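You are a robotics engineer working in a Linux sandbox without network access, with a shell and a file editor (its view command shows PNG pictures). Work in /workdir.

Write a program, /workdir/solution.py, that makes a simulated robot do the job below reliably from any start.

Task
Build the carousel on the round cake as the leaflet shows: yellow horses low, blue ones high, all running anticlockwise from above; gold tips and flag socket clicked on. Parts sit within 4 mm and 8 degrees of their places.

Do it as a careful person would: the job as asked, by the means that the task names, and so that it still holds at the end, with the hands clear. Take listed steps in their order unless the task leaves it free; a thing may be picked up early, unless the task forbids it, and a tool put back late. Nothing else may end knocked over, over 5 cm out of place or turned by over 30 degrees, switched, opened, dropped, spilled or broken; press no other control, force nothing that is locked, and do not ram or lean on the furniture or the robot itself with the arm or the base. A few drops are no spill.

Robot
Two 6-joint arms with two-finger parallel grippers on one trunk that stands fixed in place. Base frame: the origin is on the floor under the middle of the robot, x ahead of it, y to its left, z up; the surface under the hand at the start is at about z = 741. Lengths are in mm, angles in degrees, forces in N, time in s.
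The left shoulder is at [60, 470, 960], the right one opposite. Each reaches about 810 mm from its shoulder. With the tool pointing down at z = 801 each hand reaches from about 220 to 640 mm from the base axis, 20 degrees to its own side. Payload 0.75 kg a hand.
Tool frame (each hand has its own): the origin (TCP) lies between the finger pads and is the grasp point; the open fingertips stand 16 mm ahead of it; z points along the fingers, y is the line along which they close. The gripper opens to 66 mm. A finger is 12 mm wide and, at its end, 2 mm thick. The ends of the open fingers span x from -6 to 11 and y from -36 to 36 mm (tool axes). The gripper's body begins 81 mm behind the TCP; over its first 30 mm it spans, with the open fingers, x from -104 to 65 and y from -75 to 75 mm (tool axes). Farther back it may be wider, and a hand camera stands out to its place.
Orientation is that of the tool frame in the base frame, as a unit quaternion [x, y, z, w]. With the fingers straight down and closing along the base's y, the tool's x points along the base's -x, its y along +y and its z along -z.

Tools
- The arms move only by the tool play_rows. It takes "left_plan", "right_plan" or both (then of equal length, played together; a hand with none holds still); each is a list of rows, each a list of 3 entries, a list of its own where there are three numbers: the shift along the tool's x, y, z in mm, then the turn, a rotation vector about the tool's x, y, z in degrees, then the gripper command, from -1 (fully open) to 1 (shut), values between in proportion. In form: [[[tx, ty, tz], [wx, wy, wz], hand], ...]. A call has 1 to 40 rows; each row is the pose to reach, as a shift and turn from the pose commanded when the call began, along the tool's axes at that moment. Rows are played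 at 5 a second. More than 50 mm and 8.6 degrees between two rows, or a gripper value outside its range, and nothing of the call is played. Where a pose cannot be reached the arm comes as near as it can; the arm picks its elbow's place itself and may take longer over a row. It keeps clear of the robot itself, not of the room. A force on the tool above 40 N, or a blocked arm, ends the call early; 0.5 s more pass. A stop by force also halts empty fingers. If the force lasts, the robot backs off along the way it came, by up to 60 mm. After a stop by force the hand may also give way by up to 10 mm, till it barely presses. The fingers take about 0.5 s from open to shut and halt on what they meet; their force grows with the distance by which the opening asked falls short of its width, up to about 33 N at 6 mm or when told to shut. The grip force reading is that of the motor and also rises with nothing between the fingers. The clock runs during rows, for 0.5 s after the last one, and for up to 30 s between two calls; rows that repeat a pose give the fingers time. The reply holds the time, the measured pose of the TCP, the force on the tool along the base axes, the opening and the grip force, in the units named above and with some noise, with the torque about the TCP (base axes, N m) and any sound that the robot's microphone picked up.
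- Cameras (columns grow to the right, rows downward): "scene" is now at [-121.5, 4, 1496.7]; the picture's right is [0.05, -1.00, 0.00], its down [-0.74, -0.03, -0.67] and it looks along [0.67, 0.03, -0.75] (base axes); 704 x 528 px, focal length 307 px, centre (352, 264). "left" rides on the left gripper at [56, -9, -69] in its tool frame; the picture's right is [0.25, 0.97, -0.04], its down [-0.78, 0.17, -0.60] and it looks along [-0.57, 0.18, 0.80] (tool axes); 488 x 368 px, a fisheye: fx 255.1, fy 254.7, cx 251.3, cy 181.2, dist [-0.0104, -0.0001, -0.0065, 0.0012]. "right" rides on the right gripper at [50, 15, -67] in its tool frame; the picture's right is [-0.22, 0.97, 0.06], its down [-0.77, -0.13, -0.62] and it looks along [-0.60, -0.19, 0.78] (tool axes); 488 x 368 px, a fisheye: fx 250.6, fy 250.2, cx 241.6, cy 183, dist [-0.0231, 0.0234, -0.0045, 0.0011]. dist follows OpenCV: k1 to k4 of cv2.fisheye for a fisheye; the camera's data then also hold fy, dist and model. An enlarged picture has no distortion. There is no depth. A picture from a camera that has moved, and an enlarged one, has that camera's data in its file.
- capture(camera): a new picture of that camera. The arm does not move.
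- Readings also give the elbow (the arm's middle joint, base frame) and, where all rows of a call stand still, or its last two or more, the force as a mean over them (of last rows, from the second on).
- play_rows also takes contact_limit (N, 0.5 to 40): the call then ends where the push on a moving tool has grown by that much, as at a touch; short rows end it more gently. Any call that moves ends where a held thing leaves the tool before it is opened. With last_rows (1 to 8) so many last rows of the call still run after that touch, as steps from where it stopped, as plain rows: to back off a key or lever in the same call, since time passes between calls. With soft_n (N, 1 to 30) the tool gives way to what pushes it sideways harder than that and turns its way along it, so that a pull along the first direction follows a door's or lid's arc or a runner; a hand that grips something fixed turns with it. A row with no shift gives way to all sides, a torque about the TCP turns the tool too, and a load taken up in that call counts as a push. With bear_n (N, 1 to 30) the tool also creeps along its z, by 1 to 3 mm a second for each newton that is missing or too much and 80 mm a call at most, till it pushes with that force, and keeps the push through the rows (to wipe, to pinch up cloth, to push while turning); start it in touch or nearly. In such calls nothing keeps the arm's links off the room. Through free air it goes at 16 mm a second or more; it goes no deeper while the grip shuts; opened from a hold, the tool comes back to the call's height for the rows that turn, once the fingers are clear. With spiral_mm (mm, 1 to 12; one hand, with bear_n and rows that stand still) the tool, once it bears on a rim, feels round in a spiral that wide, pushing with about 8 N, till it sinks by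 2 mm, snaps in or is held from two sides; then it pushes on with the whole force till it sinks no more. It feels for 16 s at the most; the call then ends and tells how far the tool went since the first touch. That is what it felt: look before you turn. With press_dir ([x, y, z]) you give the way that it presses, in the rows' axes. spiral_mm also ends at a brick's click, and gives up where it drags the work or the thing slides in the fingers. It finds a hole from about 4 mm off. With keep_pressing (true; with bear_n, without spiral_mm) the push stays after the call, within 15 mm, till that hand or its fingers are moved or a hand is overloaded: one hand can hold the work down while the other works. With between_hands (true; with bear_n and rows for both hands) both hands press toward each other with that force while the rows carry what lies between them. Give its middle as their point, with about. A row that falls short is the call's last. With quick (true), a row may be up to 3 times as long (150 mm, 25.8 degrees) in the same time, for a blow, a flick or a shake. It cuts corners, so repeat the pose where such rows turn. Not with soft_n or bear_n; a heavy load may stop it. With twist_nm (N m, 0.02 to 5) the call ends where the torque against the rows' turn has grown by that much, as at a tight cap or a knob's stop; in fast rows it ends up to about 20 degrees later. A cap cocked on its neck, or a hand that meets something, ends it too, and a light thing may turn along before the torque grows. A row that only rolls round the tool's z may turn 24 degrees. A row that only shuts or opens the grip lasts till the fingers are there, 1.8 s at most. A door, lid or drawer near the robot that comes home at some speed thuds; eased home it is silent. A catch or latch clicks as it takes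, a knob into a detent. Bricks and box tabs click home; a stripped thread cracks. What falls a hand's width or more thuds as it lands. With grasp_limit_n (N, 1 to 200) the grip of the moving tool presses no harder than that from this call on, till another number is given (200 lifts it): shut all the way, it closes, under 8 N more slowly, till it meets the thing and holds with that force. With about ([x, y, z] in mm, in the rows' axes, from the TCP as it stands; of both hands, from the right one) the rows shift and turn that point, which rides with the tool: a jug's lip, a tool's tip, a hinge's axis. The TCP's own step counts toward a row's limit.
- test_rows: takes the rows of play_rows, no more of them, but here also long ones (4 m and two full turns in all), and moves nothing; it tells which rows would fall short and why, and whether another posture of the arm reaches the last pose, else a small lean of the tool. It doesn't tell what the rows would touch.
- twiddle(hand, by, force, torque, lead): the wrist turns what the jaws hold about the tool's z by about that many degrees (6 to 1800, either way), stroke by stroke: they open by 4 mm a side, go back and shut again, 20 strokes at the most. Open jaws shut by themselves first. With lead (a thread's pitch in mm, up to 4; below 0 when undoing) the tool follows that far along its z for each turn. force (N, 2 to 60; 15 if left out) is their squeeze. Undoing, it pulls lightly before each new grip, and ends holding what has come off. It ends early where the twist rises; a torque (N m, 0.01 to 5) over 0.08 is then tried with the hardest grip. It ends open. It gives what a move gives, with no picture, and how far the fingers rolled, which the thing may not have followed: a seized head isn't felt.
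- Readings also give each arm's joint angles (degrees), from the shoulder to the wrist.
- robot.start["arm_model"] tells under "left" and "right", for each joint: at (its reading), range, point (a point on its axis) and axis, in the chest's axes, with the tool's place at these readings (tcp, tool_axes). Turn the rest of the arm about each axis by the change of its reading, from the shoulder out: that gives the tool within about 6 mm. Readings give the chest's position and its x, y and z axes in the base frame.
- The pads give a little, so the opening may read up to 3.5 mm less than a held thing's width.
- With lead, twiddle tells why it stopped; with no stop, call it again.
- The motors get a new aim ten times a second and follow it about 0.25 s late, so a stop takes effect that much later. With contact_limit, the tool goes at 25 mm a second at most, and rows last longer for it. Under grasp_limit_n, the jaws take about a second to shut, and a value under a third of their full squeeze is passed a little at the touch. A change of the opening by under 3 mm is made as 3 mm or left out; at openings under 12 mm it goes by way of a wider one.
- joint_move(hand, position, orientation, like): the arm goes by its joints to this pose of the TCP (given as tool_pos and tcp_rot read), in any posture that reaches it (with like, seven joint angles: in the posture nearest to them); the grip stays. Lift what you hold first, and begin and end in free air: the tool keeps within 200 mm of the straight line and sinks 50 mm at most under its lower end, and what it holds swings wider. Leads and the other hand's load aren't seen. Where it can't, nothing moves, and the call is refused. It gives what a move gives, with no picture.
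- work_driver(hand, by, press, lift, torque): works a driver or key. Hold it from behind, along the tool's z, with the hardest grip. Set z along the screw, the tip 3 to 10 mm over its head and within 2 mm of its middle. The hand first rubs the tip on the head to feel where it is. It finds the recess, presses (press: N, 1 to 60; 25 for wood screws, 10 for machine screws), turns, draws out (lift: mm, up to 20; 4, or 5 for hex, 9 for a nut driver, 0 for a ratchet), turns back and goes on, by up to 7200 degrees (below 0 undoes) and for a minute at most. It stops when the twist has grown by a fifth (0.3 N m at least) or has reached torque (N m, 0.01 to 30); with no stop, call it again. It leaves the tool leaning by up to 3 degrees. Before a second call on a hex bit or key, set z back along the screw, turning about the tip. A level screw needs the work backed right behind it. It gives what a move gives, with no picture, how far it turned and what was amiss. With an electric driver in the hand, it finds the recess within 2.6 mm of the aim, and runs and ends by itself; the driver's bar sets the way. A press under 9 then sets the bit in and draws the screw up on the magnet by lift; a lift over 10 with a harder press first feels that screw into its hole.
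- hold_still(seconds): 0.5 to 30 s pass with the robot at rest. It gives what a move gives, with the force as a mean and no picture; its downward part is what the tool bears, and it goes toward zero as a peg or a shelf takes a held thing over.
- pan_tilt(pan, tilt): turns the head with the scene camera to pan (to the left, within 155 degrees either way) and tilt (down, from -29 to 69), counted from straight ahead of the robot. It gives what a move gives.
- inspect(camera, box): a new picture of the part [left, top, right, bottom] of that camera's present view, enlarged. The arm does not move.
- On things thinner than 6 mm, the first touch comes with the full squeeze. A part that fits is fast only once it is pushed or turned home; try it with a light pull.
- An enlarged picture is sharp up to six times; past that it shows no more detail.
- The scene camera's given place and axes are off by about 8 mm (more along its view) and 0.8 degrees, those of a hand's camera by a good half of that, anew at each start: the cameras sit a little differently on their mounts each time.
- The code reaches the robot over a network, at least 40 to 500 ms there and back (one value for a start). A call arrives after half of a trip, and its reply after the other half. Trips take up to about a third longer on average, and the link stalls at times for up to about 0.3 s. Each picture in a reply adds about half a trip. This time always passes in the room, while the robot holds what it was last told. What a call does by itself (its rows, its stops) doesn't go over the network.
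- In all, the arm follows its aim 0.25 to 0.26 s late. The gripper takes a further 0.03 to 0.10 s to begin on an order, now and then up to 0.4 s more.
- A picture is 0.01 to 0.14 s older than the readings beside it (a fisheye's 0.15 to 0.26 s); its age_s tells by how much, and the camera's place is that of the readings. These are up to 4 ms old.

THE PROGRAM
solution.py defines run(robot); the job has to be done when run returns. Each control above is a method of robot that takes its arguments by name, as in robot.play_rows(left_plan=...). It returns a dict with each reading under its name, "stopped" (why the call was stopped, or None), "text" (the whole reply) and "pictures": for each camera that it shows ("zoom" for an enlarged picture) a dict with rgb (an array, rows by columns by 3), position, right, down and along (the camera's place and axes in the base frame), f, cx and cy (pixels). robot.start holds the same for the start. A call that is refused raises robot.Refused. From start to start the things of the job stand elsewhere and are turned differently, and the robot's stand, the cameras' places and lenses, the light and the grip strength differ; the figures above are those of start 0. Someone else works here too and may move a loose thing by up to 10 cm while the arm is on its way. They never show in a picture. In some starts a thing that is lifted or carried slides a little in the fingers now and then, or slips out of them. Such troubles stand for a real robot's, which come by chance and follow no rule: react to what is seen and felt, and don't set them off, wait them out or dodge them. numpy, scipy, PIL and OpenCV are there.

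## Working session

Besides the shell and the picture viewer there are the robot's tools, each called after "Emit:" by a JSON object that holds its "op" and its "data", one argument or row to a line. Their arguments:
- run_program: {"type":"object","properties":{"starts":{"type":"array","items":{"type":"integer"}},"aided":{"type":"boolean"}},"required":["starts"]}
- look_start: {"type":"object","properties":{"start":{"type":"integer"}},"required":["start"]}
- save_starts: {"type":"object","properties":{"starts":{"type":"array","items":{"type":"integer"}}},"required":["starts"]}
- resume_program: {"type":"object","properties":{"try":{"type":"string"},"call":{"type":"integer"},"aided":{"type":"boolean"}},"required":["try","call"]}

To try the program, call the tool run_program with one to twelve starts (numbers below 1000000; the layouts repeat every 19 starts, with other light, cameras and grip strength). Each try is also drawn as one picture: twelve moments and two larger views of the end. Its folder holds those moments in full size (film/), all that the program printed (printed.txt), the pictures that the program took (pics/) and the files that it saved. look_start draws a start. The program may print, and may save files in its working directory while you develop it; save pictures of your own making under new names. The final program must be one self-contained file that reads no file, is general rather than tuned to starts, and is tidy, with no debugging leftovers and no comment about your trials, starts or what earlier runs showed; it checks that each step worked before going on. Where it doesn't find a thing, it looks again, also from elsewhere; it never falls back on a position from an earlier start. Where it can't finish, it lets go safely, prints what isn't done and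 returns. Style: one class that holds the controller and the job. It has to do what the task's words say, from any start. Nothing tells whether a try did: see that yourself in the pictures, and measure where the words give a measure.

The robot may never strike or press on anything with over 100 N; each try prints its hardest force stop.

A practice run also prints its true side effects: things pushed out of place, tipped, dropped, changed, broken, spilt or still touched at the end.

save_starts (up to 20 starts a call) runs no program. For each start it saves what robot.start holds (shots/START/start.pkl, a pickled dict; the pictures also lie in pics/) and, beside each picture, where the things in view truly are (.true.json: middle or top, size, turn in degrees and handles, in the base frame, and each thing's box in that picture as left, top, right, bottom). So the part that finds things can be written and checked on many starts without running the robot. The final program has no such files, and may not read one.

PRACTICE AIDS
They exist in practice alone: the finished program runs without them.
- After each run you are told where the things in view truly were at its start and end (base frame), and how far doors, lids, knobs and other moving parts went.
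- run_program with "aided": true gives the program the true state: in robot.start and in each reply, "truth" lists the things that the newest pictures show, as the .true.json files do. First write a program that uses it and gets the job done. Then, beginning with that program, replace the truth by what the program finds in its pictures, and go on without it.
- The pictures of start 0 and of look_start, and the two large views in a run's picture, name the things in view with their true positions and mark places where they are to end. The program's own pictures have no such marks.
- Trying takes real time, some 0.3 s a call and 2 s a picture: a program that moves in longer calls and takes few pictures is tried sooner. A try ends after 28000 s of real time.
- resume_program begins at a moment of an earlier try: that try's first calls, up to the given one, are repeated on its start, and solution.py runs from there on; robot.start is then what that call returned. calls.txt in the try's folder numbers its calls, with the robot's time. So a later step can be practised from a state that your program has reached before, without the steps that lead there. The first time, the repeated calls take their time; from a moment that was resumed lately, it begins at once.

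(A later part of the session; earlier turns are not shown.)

View /workdir/runs/002_start0/film.png

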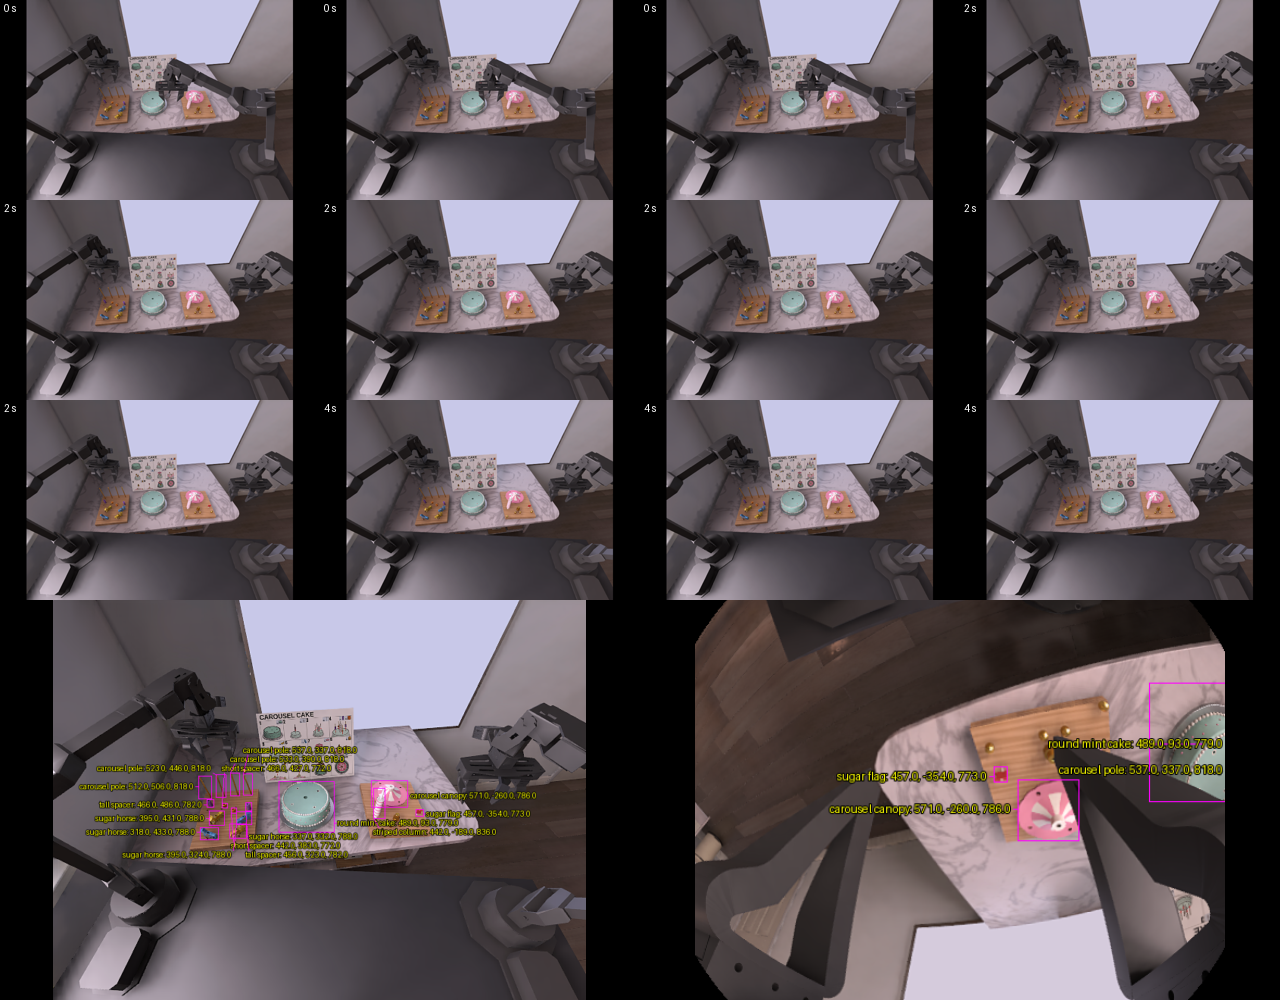

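```bash
cd /workdir; mkdir -p dev tmp; cat > dev/mont.py <<'EOF'
import sys
from PIL import Image
def mont(files,out,cols=2,scale=1.0):
    ims=[Image.open(f).convert('RGB') for f in files]
    w=max(i.width for i in ims);h=max(i.height for i in ims)
    rows=(len(ims)+cols-1)//cols
    M=Image.new('RGB',(w*cols,h*rows))
    for k,i in enumerate(ims): M.paste(i,((k%cols)*w,(k//cols)*h))
    if scale!=1: M=M.resize((int(M.width*scale),int(M.height*scale)),Image.LANCZOS)
    M.save(out)
if __name__=='__main__':
    mont(sys.argv[4:],sys.argv[1],int(sys.argv[2]),float(sys.argv[3]))
EOF
P=runs/002_start0/pics; python3 dev/mont.py tmp/a.png 2 1 $P/004_zoom.png $P/005_zoom.png $P/006_zoom.png $P/007_zoom.png; python3 dev/mont.py tmp/b.png 2 1 $P/008_zoom.png $P/009_zoom.png $P/010_zoom.png $P/011_zoom.png
```

```text
(no output)
```

View /workdir/tmp/a.png

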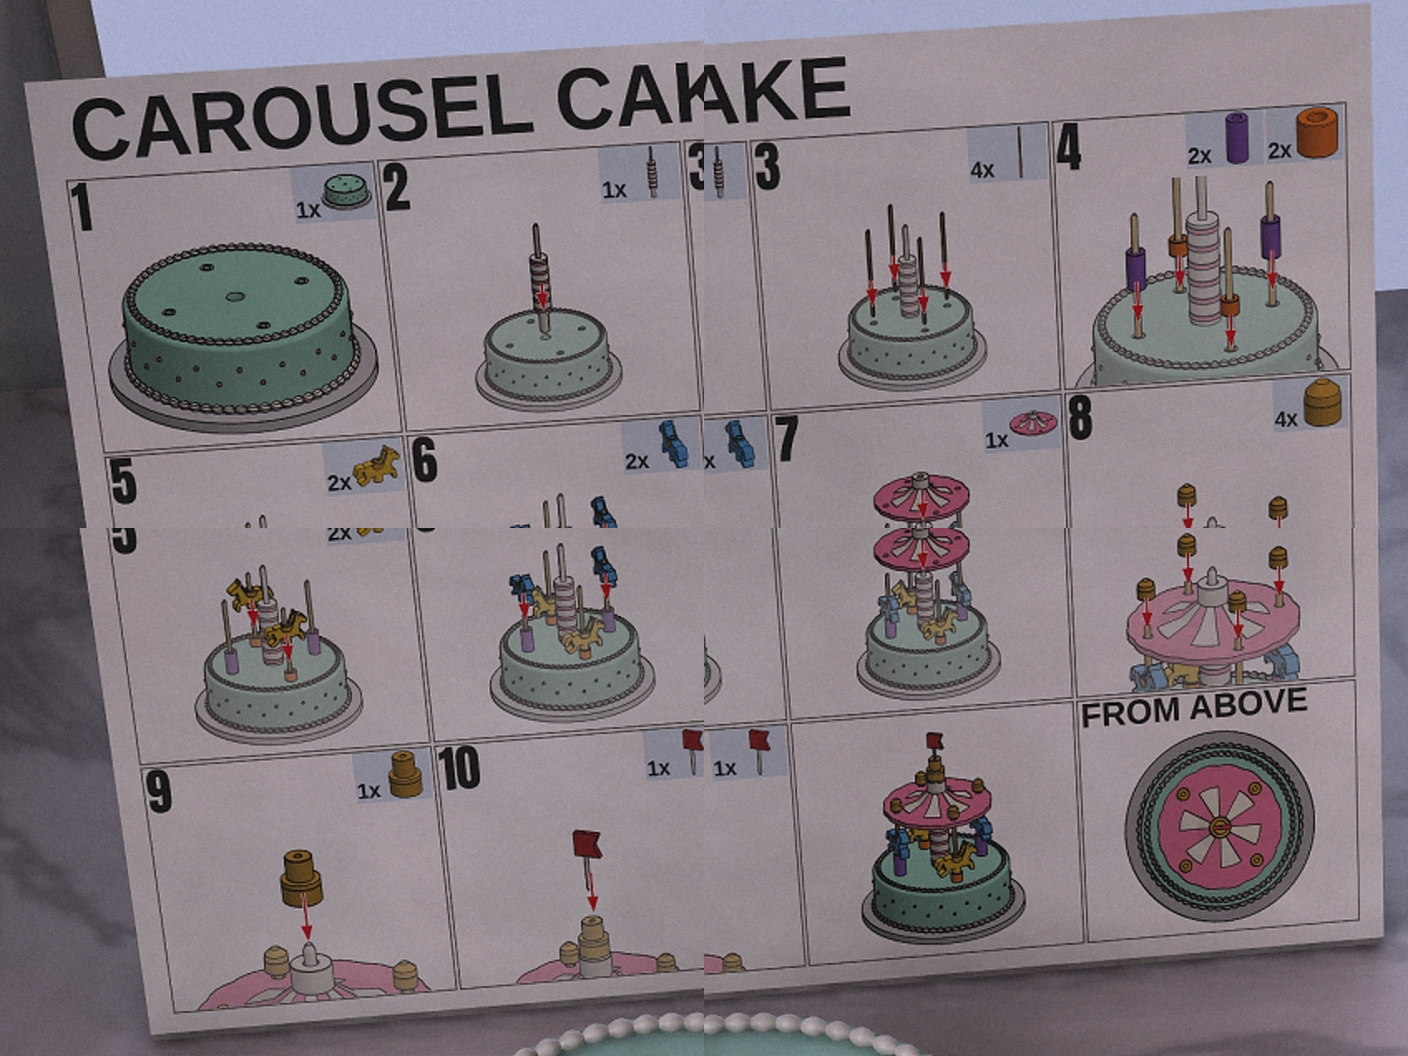

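View /workdir/tmp/b.png

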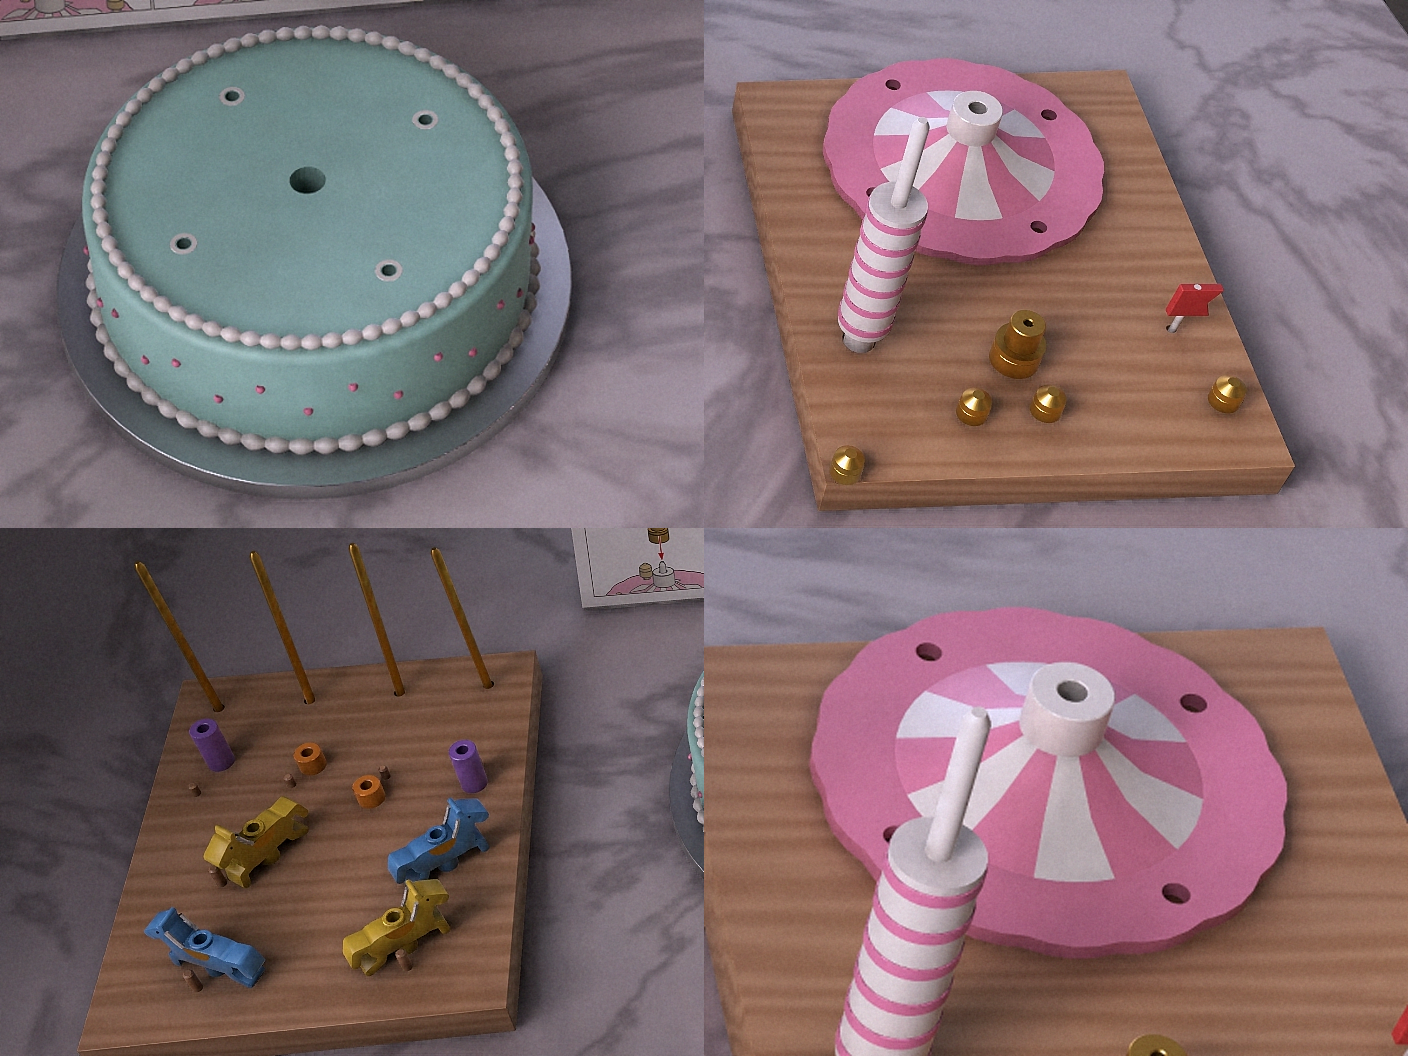

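```bash
cd /workdir; cat > solution.py <<'EOF'
import numpy as np, pickle
from scipy.spatial.transform import Rotation as Rot
def run(robot):
    log=[]
    def keep(tag,r):
        log.append((tag,r)); return r
    cam=robot.start['pictures']['scene']
    C=np.array(cam['position'])
    def box(P,half):
        d=np.array(P)-C
        u=cam['cx']+cam['f']*d@cam['right']/(d@cam['along']); v=cam['cy']+cam['f']*d@cam['down']/(d@cam['along'])
        return [int(u-half),int(v-half*.75),int(u+half),int(v+half*.75)]
    robot.joint_move(hand="left", position=[300,450,1100], orientation=[0,1,0,0])
    P=np.array([330.,20,1000])
    a=(P-C)/np.linalg.norm(P-C)
    z=np.array([0,1.,0]); z-=a*(z@a); z/=np.linalg.norm(z)
    for name,y in [('y_along',a),('y_against',-a),('x_along',np.cross(z,a)),('x_against',-np.cross(z,a))]:
        R=np.column_stack([np.cross(y,z),y,z])
        try:
            r=keep(name,robot.joint_move(hand="right", position=list(P+z*80), orientation=list(Rot.from_matrix(R).as_quat())))
            print(name,r['right_joint angles'],r['right_tool_pos'])
            keep(name+'_z',robot.inspect(camera='scene',box=box(P,70)))
            if name=='x_along':
                r=robot.play_rows(right_plan=[[[0,0,0],[0,0,0],0.7]]*3)
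                print(r['text'], r['pictures'].keys())
                keep(name+'_zc',robot.inspect(camera='scene',box=box(P,70)))
                keep('hand',robot.capture(camera='right'))
                r=robot.play_rows(right_plan=[[[0,0,0],[0,0,0],-1]]*3)
        except robot.Refused as e:
            print(name,'refused',e)
    pickle.dump(log,open('log.pkl','wb'))
EOF
```

```text
(no output)
```

Emit:
{"op": "run_program", "data": {
  "starts": [0]
}}

```text
start 0: the program ran to its end; ended at 19 s after 13 calls; force stops 0; side effects: none; picture: runs/003_start0/film.png
truly, at the start (base frame, mm): round mint cake middle [489.0, 93.0, 779.0], turned 83.0 degrees; striped column middle [442.0, -189.0, 836.0], turned 117.0 degrees; carousel pole middle [512.0, 506.0, 818.0], turned -80.0 degrees; short spacer middle [466.0, 427.0, 772.0], turned -29.0 degrees; sugar horse middle [395.0, 431.0, 788.0], turned 153.0 degrees; carousel pole middle [523.0, 446.0, 818.0], turned -80.0 degrees; tall spacer middle [466.0, 486.0, 782.0], turned 106.0 degrees; sugar horse middle [318.0, 433.0, 788.0], turned 75.0 degrees; carousel pole middle [533.0, 390.0, 818.0], turned -80.0 degrees; short spacer middle [442.0, 383.0, 772.0], turned 142.0 degrees; sugar horse middle [337.0, 332.0, 788.0], turned -50.0 degrees; carousel pole middle [537.0, 337.0, 818.0], turned -80.0 degrees; tall spacer middle [456.0, 323.0, 782.0], turned 118.0 degrees; sugar horse middle [395.0, 324.0, 788.0], turned -50.0 degrees; carousel canopy middle [571.0, -260.0, 786.0], turned 77.0 degrees; sugar flag middle [457.0, -354.0, 773.0], turned -85.0 degrees
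truly, at the end (base frame, mm): round mint cake middle [489.0, 93.0, 779.0], turned 83.0 degrees; striped column middle [442.0, -189.0, 836.0], turned 117.0 degrees; carousel pole middle [512.0, 506.0, 818.0], turned -80.0 degrees; short spacer middle [466.0, 427.0, 772.0], turned -29.0 degrees; sugar horse middle [395.0, 431.0, 788.0], turned 153.0 degrees; carousel pole middle [523.0, 446.0, 818.0], turned -80.0 degrees; tall spacer middle [466.0, 486.0, 782.0], turned 106.0 degrees; sugar horse middle [318.0, 433.0, 788.0], turned 75.0 degrees; carousel pole middle [533.0, 390.0, 818.0], turned -80.0 degrees; short spacer middle [442.0, 383.0, 772.0], turned 142.0 degrees; sugar horse middle [337.0, 332.0, 788.0], turned -50.0 degrees; carousel pole middle [537.0, 337.0, 818.0], turned -80.0 degrees; tall spacer middle [456.0, 323.0, 782.0], turned 118.0 degrees; sugar horse middle [395.0, 324.0, 788.0], turned -50.0 degrees; carousel canopy middle [571.0, -260.0, 786.0], turned 77.0 degrees; sugar flag middle [457.0, -354.0, 773.0], turned -85.0 degrees
y_along [54.0, 34.6, 0.0, 92.0, 128.0, 50.9, 86.5] [324.9, 101.8, 995.5]
y_against [53.9, 34.8, 0.0, 92.2, 128.4, 50.3, -92.7] [326.8, 101.3, 991.4]
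x_along [53.9, 34.8, 0.0, 92.9, 129.4, 50.7, 175.0] [326.8, 99.8, 990.0]
t: 14.1
left_tool_pos: [300.8, 448.2, 1096.3]
left_tcp_rot: [0.001, 1.0, 0.002, -0.009]
left_contact_force: [5.2, -2.6, 5.0]
left_mean force: [6.22, -2.12, 4.58]
left_ft_torque: [0.02, 0.13, 0.14]
left_grip_width: 65.9
left_gripper_force: 0.0
left_joint angles: [5.3, -21.1, 0.0, 104.4, -0.2, 97.8, 5.2]
left_elbow: [8.0, 475.0, 1261.1]
right_tool_pos: [326.6, 99.8, 989.9]
right_tcp_rot: [0.647, -0.282, -0.292, -0.645]
right_contact_force: [0.0, 0.5, 1.0]
right_mean force: [-0.58, -0.02, 1.27]
right_ft_torque: [0.13, -0.04, -0.02]
right_grip_width: 9.7
right_gripper_force: 0.0
right_joint angles: [53.9, 34.8, 0.0, 92.9, 129.3, 50.8, 175.6]
right_elbow: [188.9, -292.0, 1172.0]
right joints allow a turn about the tool's z of: [0.0, -350.0]
chest position: [-0.1, -0.1, 960.0]
chest axes: [[1.0, 0.0, 0.0], [0.0, 1.0, 0.0], [0.0, 0.0, 1.0]]
head pan, tilt: [2.7, 48.2] dict_keys([])
x_against [53.9, 34.8, 0.0, 92.9, 128.5, 50.4, -3.1] [325.8, 99.6, 987.3]
```

```bash
cd /workdir; P=runs/003_start0/pics; ls $P runs/003_start0; python3 dev/mont.py tmp/a.png 2 1 $(ls $P/*zoom.png) $(ls $P/*right.png | tail -1)
```

```text
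runs/003_start0:
calls.txt
film
film.png
log.pkl
pics
printed.txt
solution.py

runs/003_start0/pics:
000_left.json
000_left.png
000_right.json
000_right.png
000_scene.json
000_scene.png
003_zoom.json
003_zoom.png
006_zoom.json
006_zoom.png
008_zoom.json
008_zoom.png
011_zoom.json
011_zoom.png
012_right.json
012_right.png
016_zoom.json
016_zoom.png
```

View /workdir/tmp/a.png

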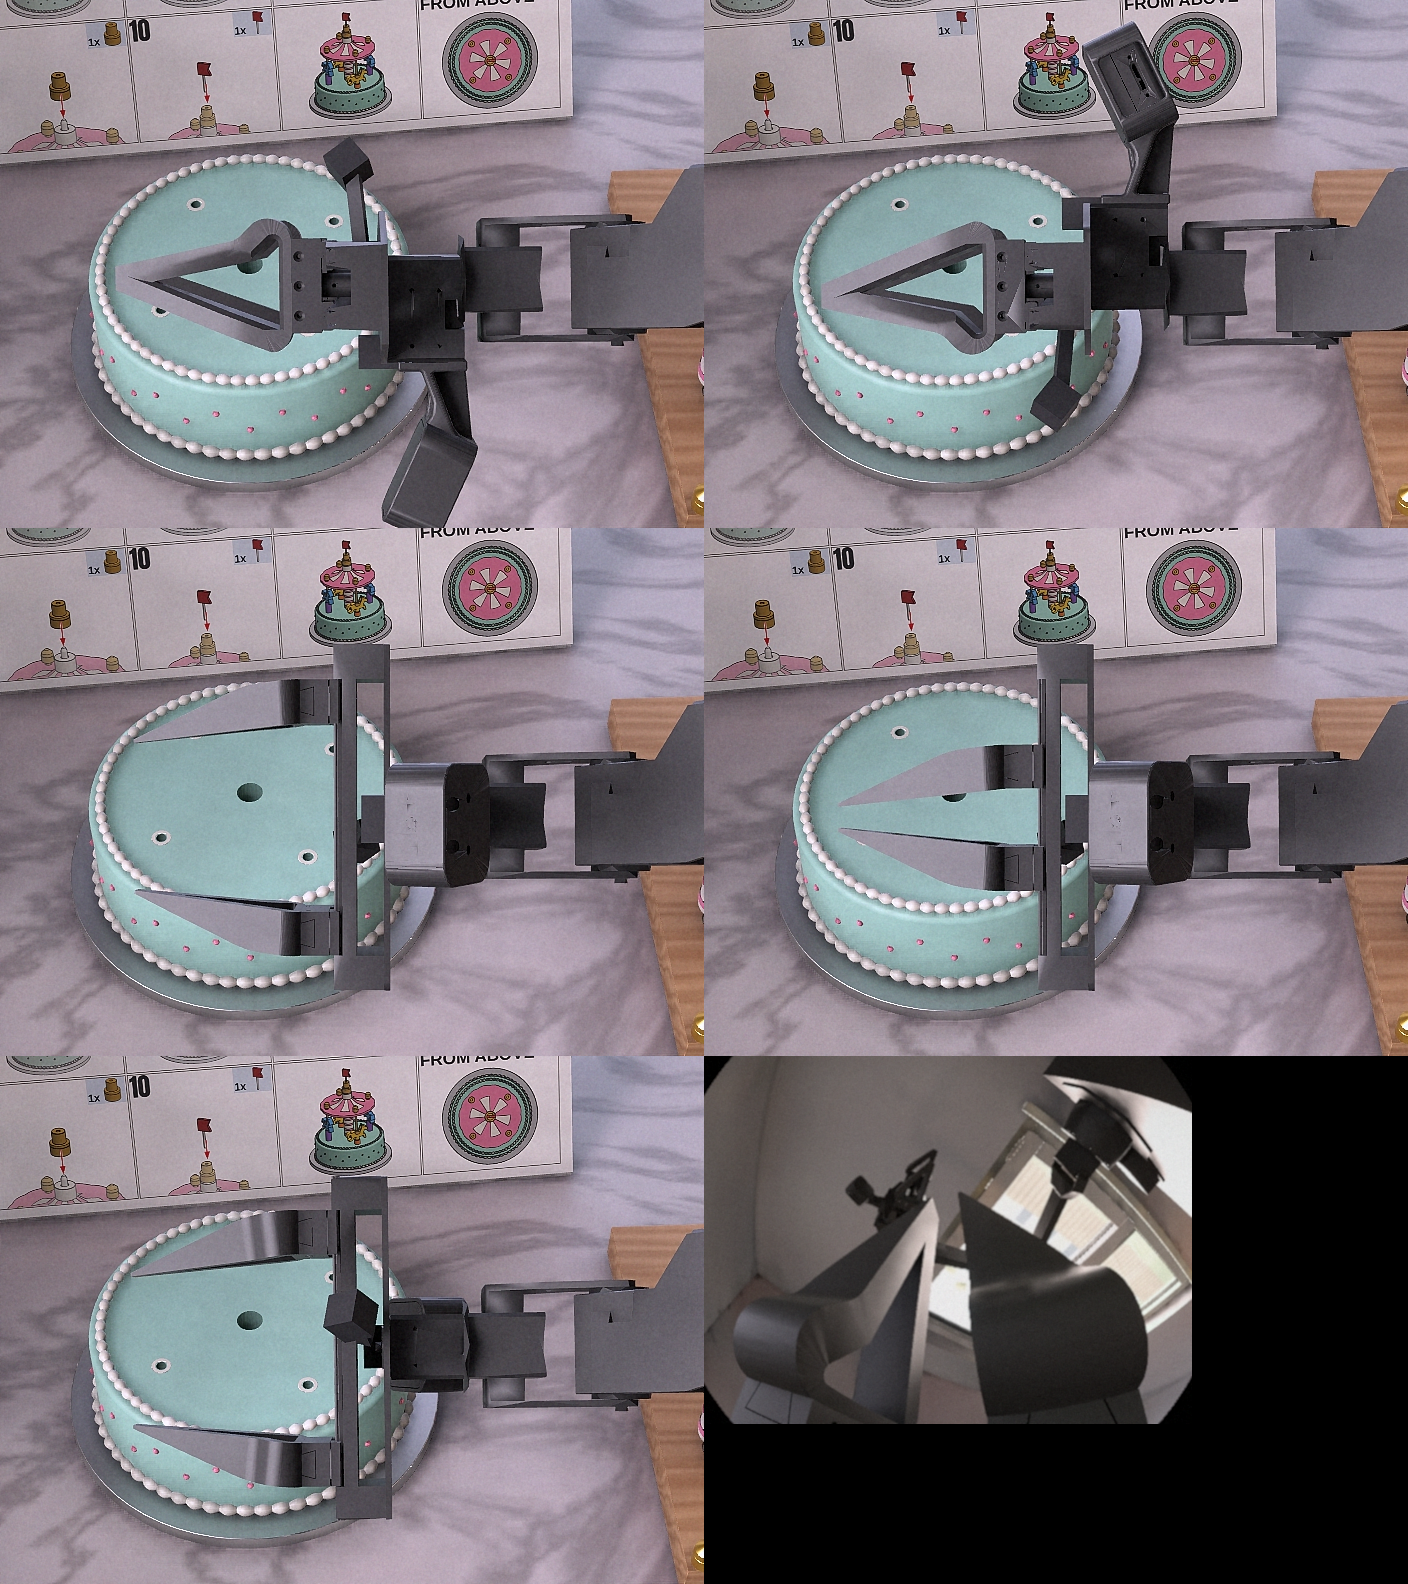

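```bash
cd /workdir; python3 -c "
from PIL import Image
M=Image.new('RGB',(400*4,230*5))
for s in range(19):
    M.paste(Image.open(f'shots/{s}/pics/000_scene.png').crop((150,120,550,350)),((s%4)*400,(s//4)*230))
M.save('tmp/a.png')
import pickle,numpy as np
from scipy.spatial.transform import Rotation as R
np.set_printoptions(precision=2,suppress=True,linewidth=200)
for s in range(19):
    d=pickle.load(open(f'shots/{s}/start.pkl','rb'))
    o=[s,d['pictures']['scene']['position'],d['pictures']['scene']['f'],d['head pan, tilt']]
    for h in ['left','right']:
        p=d['pictures'][h]; T=R.from_quat(d[h+'_tcp_rot']).as_matrix()
        o+=[T.T@(p['position']-d[h+'_tool_pos']),T.T@p['along'],p['f']]
    print(*o, np.round(d['left_tool_pos']),np.round(d['right_tool_pos']))
"
```

```text
0 [-121.5    4.  1496.7] 307.2 [2.7, 48.2] [ 55.35  -9.42 -68.  ] [-0.57  0.18  0.8 ] 255.1 [ 50.48  16.12 -67.26] [-0.6  -0.19  0.78] 250.6 [ 353.  305. 1107.] [ 286.  -36. 1046.]
1 [-114.7    5.6 1508.3] 314.5 [3.5, 40.8] [ 54.49 -20.47 -69.02] [-0.63  0.16  0.76] 281.0 [ 51.28  13.07 -68.13] [-0.61 -0.17  0.77] 272.5 [ 325.  141. 1032.] [ 314. -162. 1096.]
2 [-119.9   -4.1 1499.3] 344.5 [-2.7, 46.5] [ 50.95 -18.62 -67.6 ] [-0.51  0.15  0.85] 263.7 [ 54.03  19.8  -67.91] [-0.55 -0.2   0.81] 268.6 [ 338.  246. 1090.] [340. -90. 979.]
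3 [-130.2    9.3 1486.2] 334.6 [6.9, 55.6] [ 49.74 -11.49 -64.18] [-0.57  0.09  0.82] 268.3 [ 52.21  21.21 -69.91] [-0.52 -0.2   0.83] 266.1 [ 380.  249. 1016.] [ 344.  -74. 1031.]
4 [-129.6  -10.7 1487.1] 265.9 [-7.8, 55.0] [ 54.94 -14.16 -69.3 ] [-0.56  0.21  0.8 ] 248.9 [ 46.74   7.37 -65.  ] [-0.52 -0.14  0.84] 255.8 [ 320.  152. 1035.] [ 276.  -82. 1068.]
5 [-121.     7.2 1497.9] 349.2 [4.8, 47.5] [ 50.19  -9.19 -66.92] [-0.64  0.12  0.75] 256.6 [ 56.88   9.87 -68.62] [-0.55 -0.1   0.83] 254.6 [ 390.  263. 1058.] [ 347.  -61. 1019.]
6 [-129.4   -1.3 1486.4] 312.4 [-0.9, 55.4] [ 51.31 -12.53 -66.7 ] [-0.62  0.11  0.78] 268.6 [ 51.62   8.26 -66.96] [-0.6  -0.2   0.77] 266.4 [ 343.  240. 1069.] [343. -78. 969.]
7 [-126.5   13.9 1491.4] 265.0 [9.8, 51.9] [ 51.14 -17.86 -66.95] [-0.53  0.08  0.85] 270.9 [ 46.09  10.17 -65.06] [-0.53 -0.17  0.83] 244.5 [ 342.  241. 1043.] [ 281.  -65. 1058.]
8 [-124.7    9.1 1492.7] 312.1 [6.3, 51.0] [ 51.29 -18.71 -65.03] [-0.64  0.15  0.75] 266.6 [ 49.36  19.73 -64.68] [-0.65 -0.11  0.75] 257.4 [ 236.  670. 1051.] [ 328. -129. 1026.]
9 [-136.3   14.6 1480.8] 318.9 [11.7, 59.8] [ 47.86 -15.55 -67.87] [-0.6   0.21  0.77] 259.7 [ 54.38  19.83 -70.25] [-0.51 -0.2   0.83] 278.2 [ 322.  268. 1076.] [349. -37. 967.]
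10 [-125.5    0.2 1491.1] 325.8 [0.2, 52.0] [ 48.22  -6.3  -65.79] [-0.61  0.15  0.78] 258.3 [ 47.93  10.31 -67.36] [-0.54 -0.11  0.83] 273.5 [ 442.  392. 1041.] [ 283.  -53. 1038.]
11 [-122.5  -17.  1497.6] 342.6 [-11.3, 47.6] [ 46.72 -15.47 -65.48] [-0.61  0.14  0.78] 262.6 [ 48.98   7.59 -65.97] [-0.6  -0.23  0.77] 254.9 [ 350.  228. 1042.] [ 346.  -68. 1033.]
12 [-129.3   -0.  1486.5] 284.9 [0.0, 55.3] [ 52.62 -16.76 -67.  ] [-0.54  0.11  0.84] 253.0 [ 55.67  13.84 -67.65] [-0.54 -0.11  0.83] 274.5 [ 368.  294. 1098.] [ 337. -103.  973.]
13 [-132.4   -6.4 1483.5] 298.9 [-4.9, 57.6] [ 55.61 -16.1  -68.1 ] [-0.63  0.11  0.77] 249.2 [ 49.43  13.18 -65.49] [-0.51 -0.17  0.84] 265.4 [ 359.  215. 1024.] [342. -79. 975.]
14 [-131.9    3.5 1483.8] 344.1 [2.7, 57.4] [ 46.39 -16.18 -64.01] [-0.61  0.23  0.76] 258.3 [ 52.85  20.12 -68.32] [-0.6  -0.09  0.8 ] 288.1 [ 333.  254. 1106.] [ 286.  -35. 1053.]
15 [-122.6   14.5 1496.8] 326.3 [9.7, 48.2] [ 44.45 -15.53 -63.28] [-0.55  0.1   0.83] 263.4 [ 49.59   8.35 -66.99] [-0.55 -0.1   0.83] 262.4 [ 307.  177. 1113.] [344. -73. 984.]
16 [-127.1   -2.  1489.2] 331.5 [-1.5, 53.4] [ 46.53  -6.81 -65.3 ] [-0.52  0.2   0.83] 273.2 [ 51.26  10.69 -65.31] [-0.63 -0.11  0.77] 271.3 [ 310.  170. 1073.] [ 342.  -85. 1001.]
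17 [-120.5   -5.2 1498.3] 325.1 [-3.4, 47.2] [ 45.4  -10.66 -65.24] [-0.56  0.11  0.82] 266.2 [ 50.29  11.59 -66.72] [-0.58 -0.09  0.81] 272.4 [ 356.  270. 1014.] [343. -80. 988.]
18 [-126.6  -14.6 1491.4] 361.7 [-10.4, 51.9] [ 49.72 -20.1  -64.62] [-0.61  0.12  0.78] 265.4 [ 48.29  19.86 -68.88] [-0.56 -0.18  0.8 ] 256.2 [ 331.  124. 1018.] [ 352. -225. 1038.]
```

View /workdir/tmp/a.png

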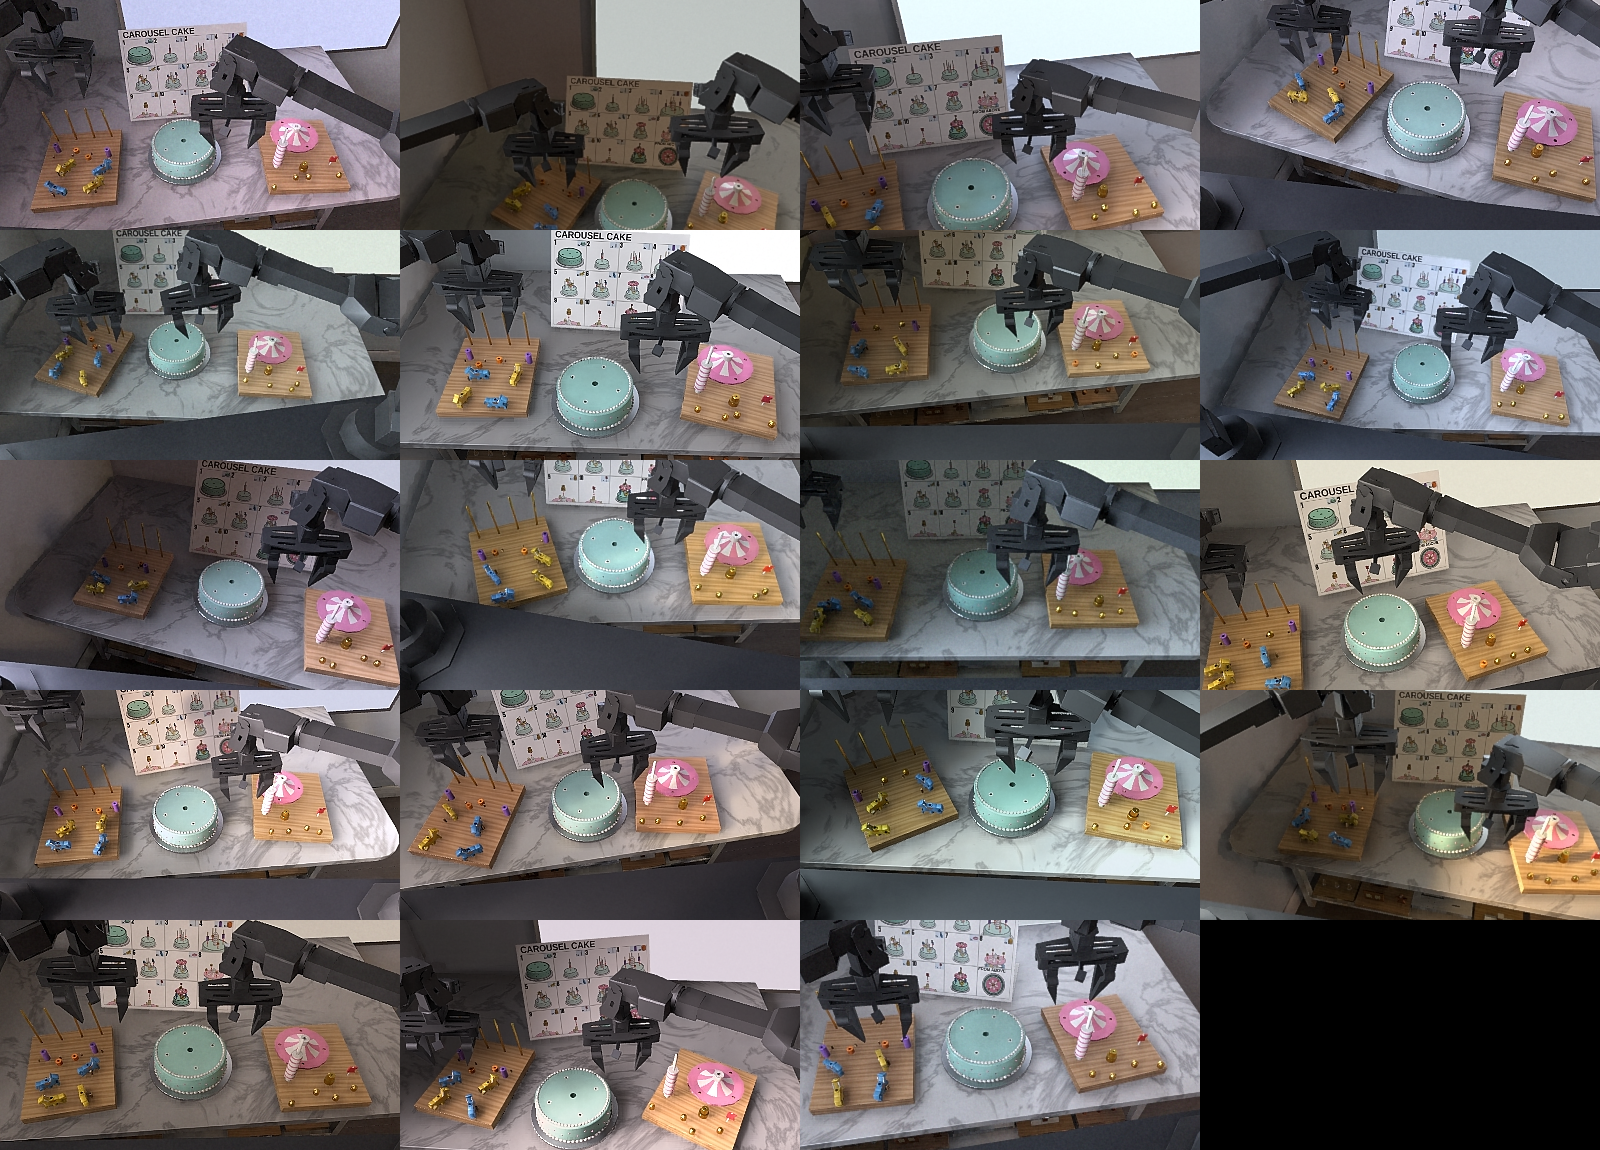

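```bash
cd /workdir; cat > dev/kin0.py <<'EOF'
import numpy as np, pickle
from scipy.spatial.transform import Rotation as Rot
np.set_printoptions(precision=2,suppress=True,linewidth=200)
UPPER,FORE,TOOL,BEND=305.85,300.0,199.75,np.radians(11.227)
SH={'left':np.array([60,470,960.]),'right':np.array([60,-470,960.])}
SG={'left':np.array([-1,1,1,-1,1,-1.]),'right':np.ones(6)}
LO=np.radians([-175,-104,2,-175,-105,-175]);HI=np.radians([175,70,178,175,126,175])
def rz(a): c,s=np.cos(a),np.sin(a); return np.array([[c,-s,0],[s,c,0],[0,0,1]])
def ry(a): c,s=np.cos(a),np.sin(a); return np.array([[c,0,s],[0,1,0],[-s,0,c]])
def fk(h,q):
    A=rz(q[0]); p=SH[h]+A@ry(q[1]+BEND)@[0,0,UPPER]
    B=A@ry(q[1]+q[2]); p=p+B[:,2]*FORE
    R=B@rz(q[3])@ry(q[4])@rz(q[5]); return p+R[:,2]*TOOL,R
def ik(h,p,R,flip=False):
    w=p-R[:,2]*TOOL-SH[h]; d=np.linalg.norm(w)
    c=(d*d-UPPER**2-FORE**2)/(2*UPPER*FORE)
    if abs(c)>1: return None
    e=np.arccos(c); q0=np.arctan2(w[1],w[0])
    a=np.arctan2(np.hypot(w[0],w[1]),w[2])-np.arctan2(FORE*np.sin(e),UPPER+FORE*np.cos(e))
    q1=a-BEND;q2=e+BEND
    M=(rz(q0)@ry(q1+q2)).T@R
    s=-1 if flip else 1
    return np.array([q0,q1,q2,np.arctan2(s*M[1,2],s*M[0,2]),s*np.arccos(np.clip(M[2,2],-1,1)),np.arctan2(s*M[2,1],-s*M[2,0])])
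def ok(q,m=3): return q is not None and np.all(q>LO+np.radians(m)) and np.all(q<HI-np.radians(m))
def rd(r,h): return np.array(r[h+'_tool_pos']),Rot.from_quat(r[h+'_tcp_rot']).as_matrix()
def qrd(r,h): return np.radians(np.delete(r[h+'_joint angles'],2))*SG[h]
def like(h,q): return [float(x) for x in np.insert(np.degrees(q*SG[h]),2,0)]
def jm(robot,h,q):
    p,R=fk(h,q); return robot.joint_move(hand=h,position=p.tolist(),orientation=Rot.from_matrix(R).as_quat().tolist(),like=like(h,q))
def row(P0,P1,g): return [(P0[1].T@(P1[0]-P0[0])).tolist(),Rot.from_matrix(P0[1].T@P1[1]).as_rotvec(degrees=True).tolist(),g]
def grip_R(az,tilt,top=False):
    R=rz(np.radians(az))@ry(np.pi-np.radians(tilt))
    return R@rz(np.pi) if top else R
EOF
cat > dev/e1.py <<'EOF'
def run(robot):
    log=[]
    def keep(tag,r,**k):
        log.append((tag,r,k)); return r
    keep('start',robot.start)
    for h in ['left','right']:
        print(fk(h,qrd(robot.start,h))[0],rd(robot.start,h)[0])
    robot.joint_move(hand="left", position=[300,450,1100], orientation=[0,1,0,0])
    h='right'
    for top in (False,True):
        q0=ik(h,np.array([480,-10,1020.]),grip_R(30,45,top))
        keep('jm',jm(robot,h,q0),q=q0)
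        q=q0.copy()
        keep('hold',robot.hold_still(seconds=1),q=q)
        keep('hold',robot.hold_still(seconds=5),q=q)
        for d in [1]*8+[-1]*16+[1]*16:
            q1=q+np.radians(0.15)*d
            keep('step',robot.play_rows(right_plan=[row(fk(h,q),fk(h,q1),-1)]*2),q=q1); q=q1
        keep('hold',robot.hold_still(seconds=1),q=q)
        keep('hold',robot.hold_still(seconds=5),q=q)
        keep('hold',robot.hold_still(seconds=20),q=q)
        for d in [-3,3]:
            q1=q+np.radians(1)*d
            keep('big',robot.play_rows(right_plan=[row(fk(h,q),fk(h,(q+q1)/2),-1),row(fk(h,q),fk(h,q1),-1)]),q=q1); q=q1
            for t in [.5,.5,1,5]: keep('hold',robot.hold_still(seconds=t),q=q)
    pickle.dump(log,open('log.pkl','wb'))
EOF
cat dev/kin0.py dev/e1.py > solution.py
```

```text
(no output)
```

Emit:
{"op": "run_program", "data": {
  "starts": [0],
  "aided": true
}}

```text
start 0: the program ran to its end; ended at 201 s after 113 calls; force stops 0; side effects: none; picture: runs/004_start0/film.png
truly, at the start (base frame, mm): round mint cake middle [489.0, 93.0, 779.0], turned 83.0 degrees; striped column middle [442.0, -189.0, 836.0], turned 117.0 degrees; carousel pole middle [512.0, 506.0, 818.0], turned -80.0 degrees; short spacer middle [466.0, 427.0, 772.0], turned -29.0 degrees; sugar horse middle [395.0, 431.0, 788.0], turned 153.0 degrees; carousel pole middle [523.0, 446.0, 818.0], turned -80.0 degrees; tall spacer middle [466.0, 486.0, 782.0], turned 106.0 degrees; sugar horse middle [318.0, 433.0, 788.0], turned 75.0 degrees; carousel pole middle [533.0, 390.0, 818.0], turned -80.0 degrees; short spacer middle [442.0, 383.0, 772.0], turned 142.0 degrees; sugar horse middle [337.0, 332.0, 788.0], turned -50.0 degrees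; carousel pole middle [537.0, 337.0, 818.0], turned -80.0 degrees; tall spacer middle [456.0, 323.0, 782.0], turned 118.0 degrees; sugar horse middle [395.0, 324.0, 788.0], turned -50.0 degrees; carousel canopy middle [571.0, -260.0, 786.0], turned 77.0 degrees; sugar flag middle [457.0, -354.0, 773.0], turned -85.0 degrees
truly, at the end (base frame, mm): round mint cake middle [489.0, 93.0, 779.0], turned 83.0 degrees; striped column middle [442.0, -189.0, 836.0], turned 117.0 degrees; carousel pole middle [512.0, 506.0, 818.0], turned -80.0 degrees; short spacer middle [466.0, 427.0, 772.0], turned -29.0 degrees; sugar horse middle [395.0, 431.0, 788.0], turned 153.0 degrees; carousel pole middle [523.0, 446.0, 818.0], turned -80.0 degrees; tall spacer middle [466.0, 486.0, 782.0], turned 106.0 degrees; sugar horse middle [318.0, 433.0, 788.0], turned 75.0 degrees; carousel pole middle [533.0, 390.0, 818.0], turned -80.0 degrees; short spacer middle [442.0, 383.0, 772.0], turned 142.0 degrees; sugar horse middle [337.0, 332.0, 788.0], turned -50.0 degrees; carousel pole middle [537.0, 337.0, 818.0], turned -80.0 degrees; tall spacer middle [456.0, 323.0, 782.0], turned 118.0 degrees; sugar horse middle [395.0, 324.0, 788.0], turned -50.0 degrees; carousel canopy middle [571.0, -260.0, 786.0], turned 77.0 degrees; sugar flag middle [457.0, -354.0, 773.0], turned -85.0 degrees
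[ 352.74  305.05 1106.83] [ 352.6  305.  1106.9]
[ 284.61  -35.93 1046.1 ] [ 285.5  -36.2 1046.4]
```

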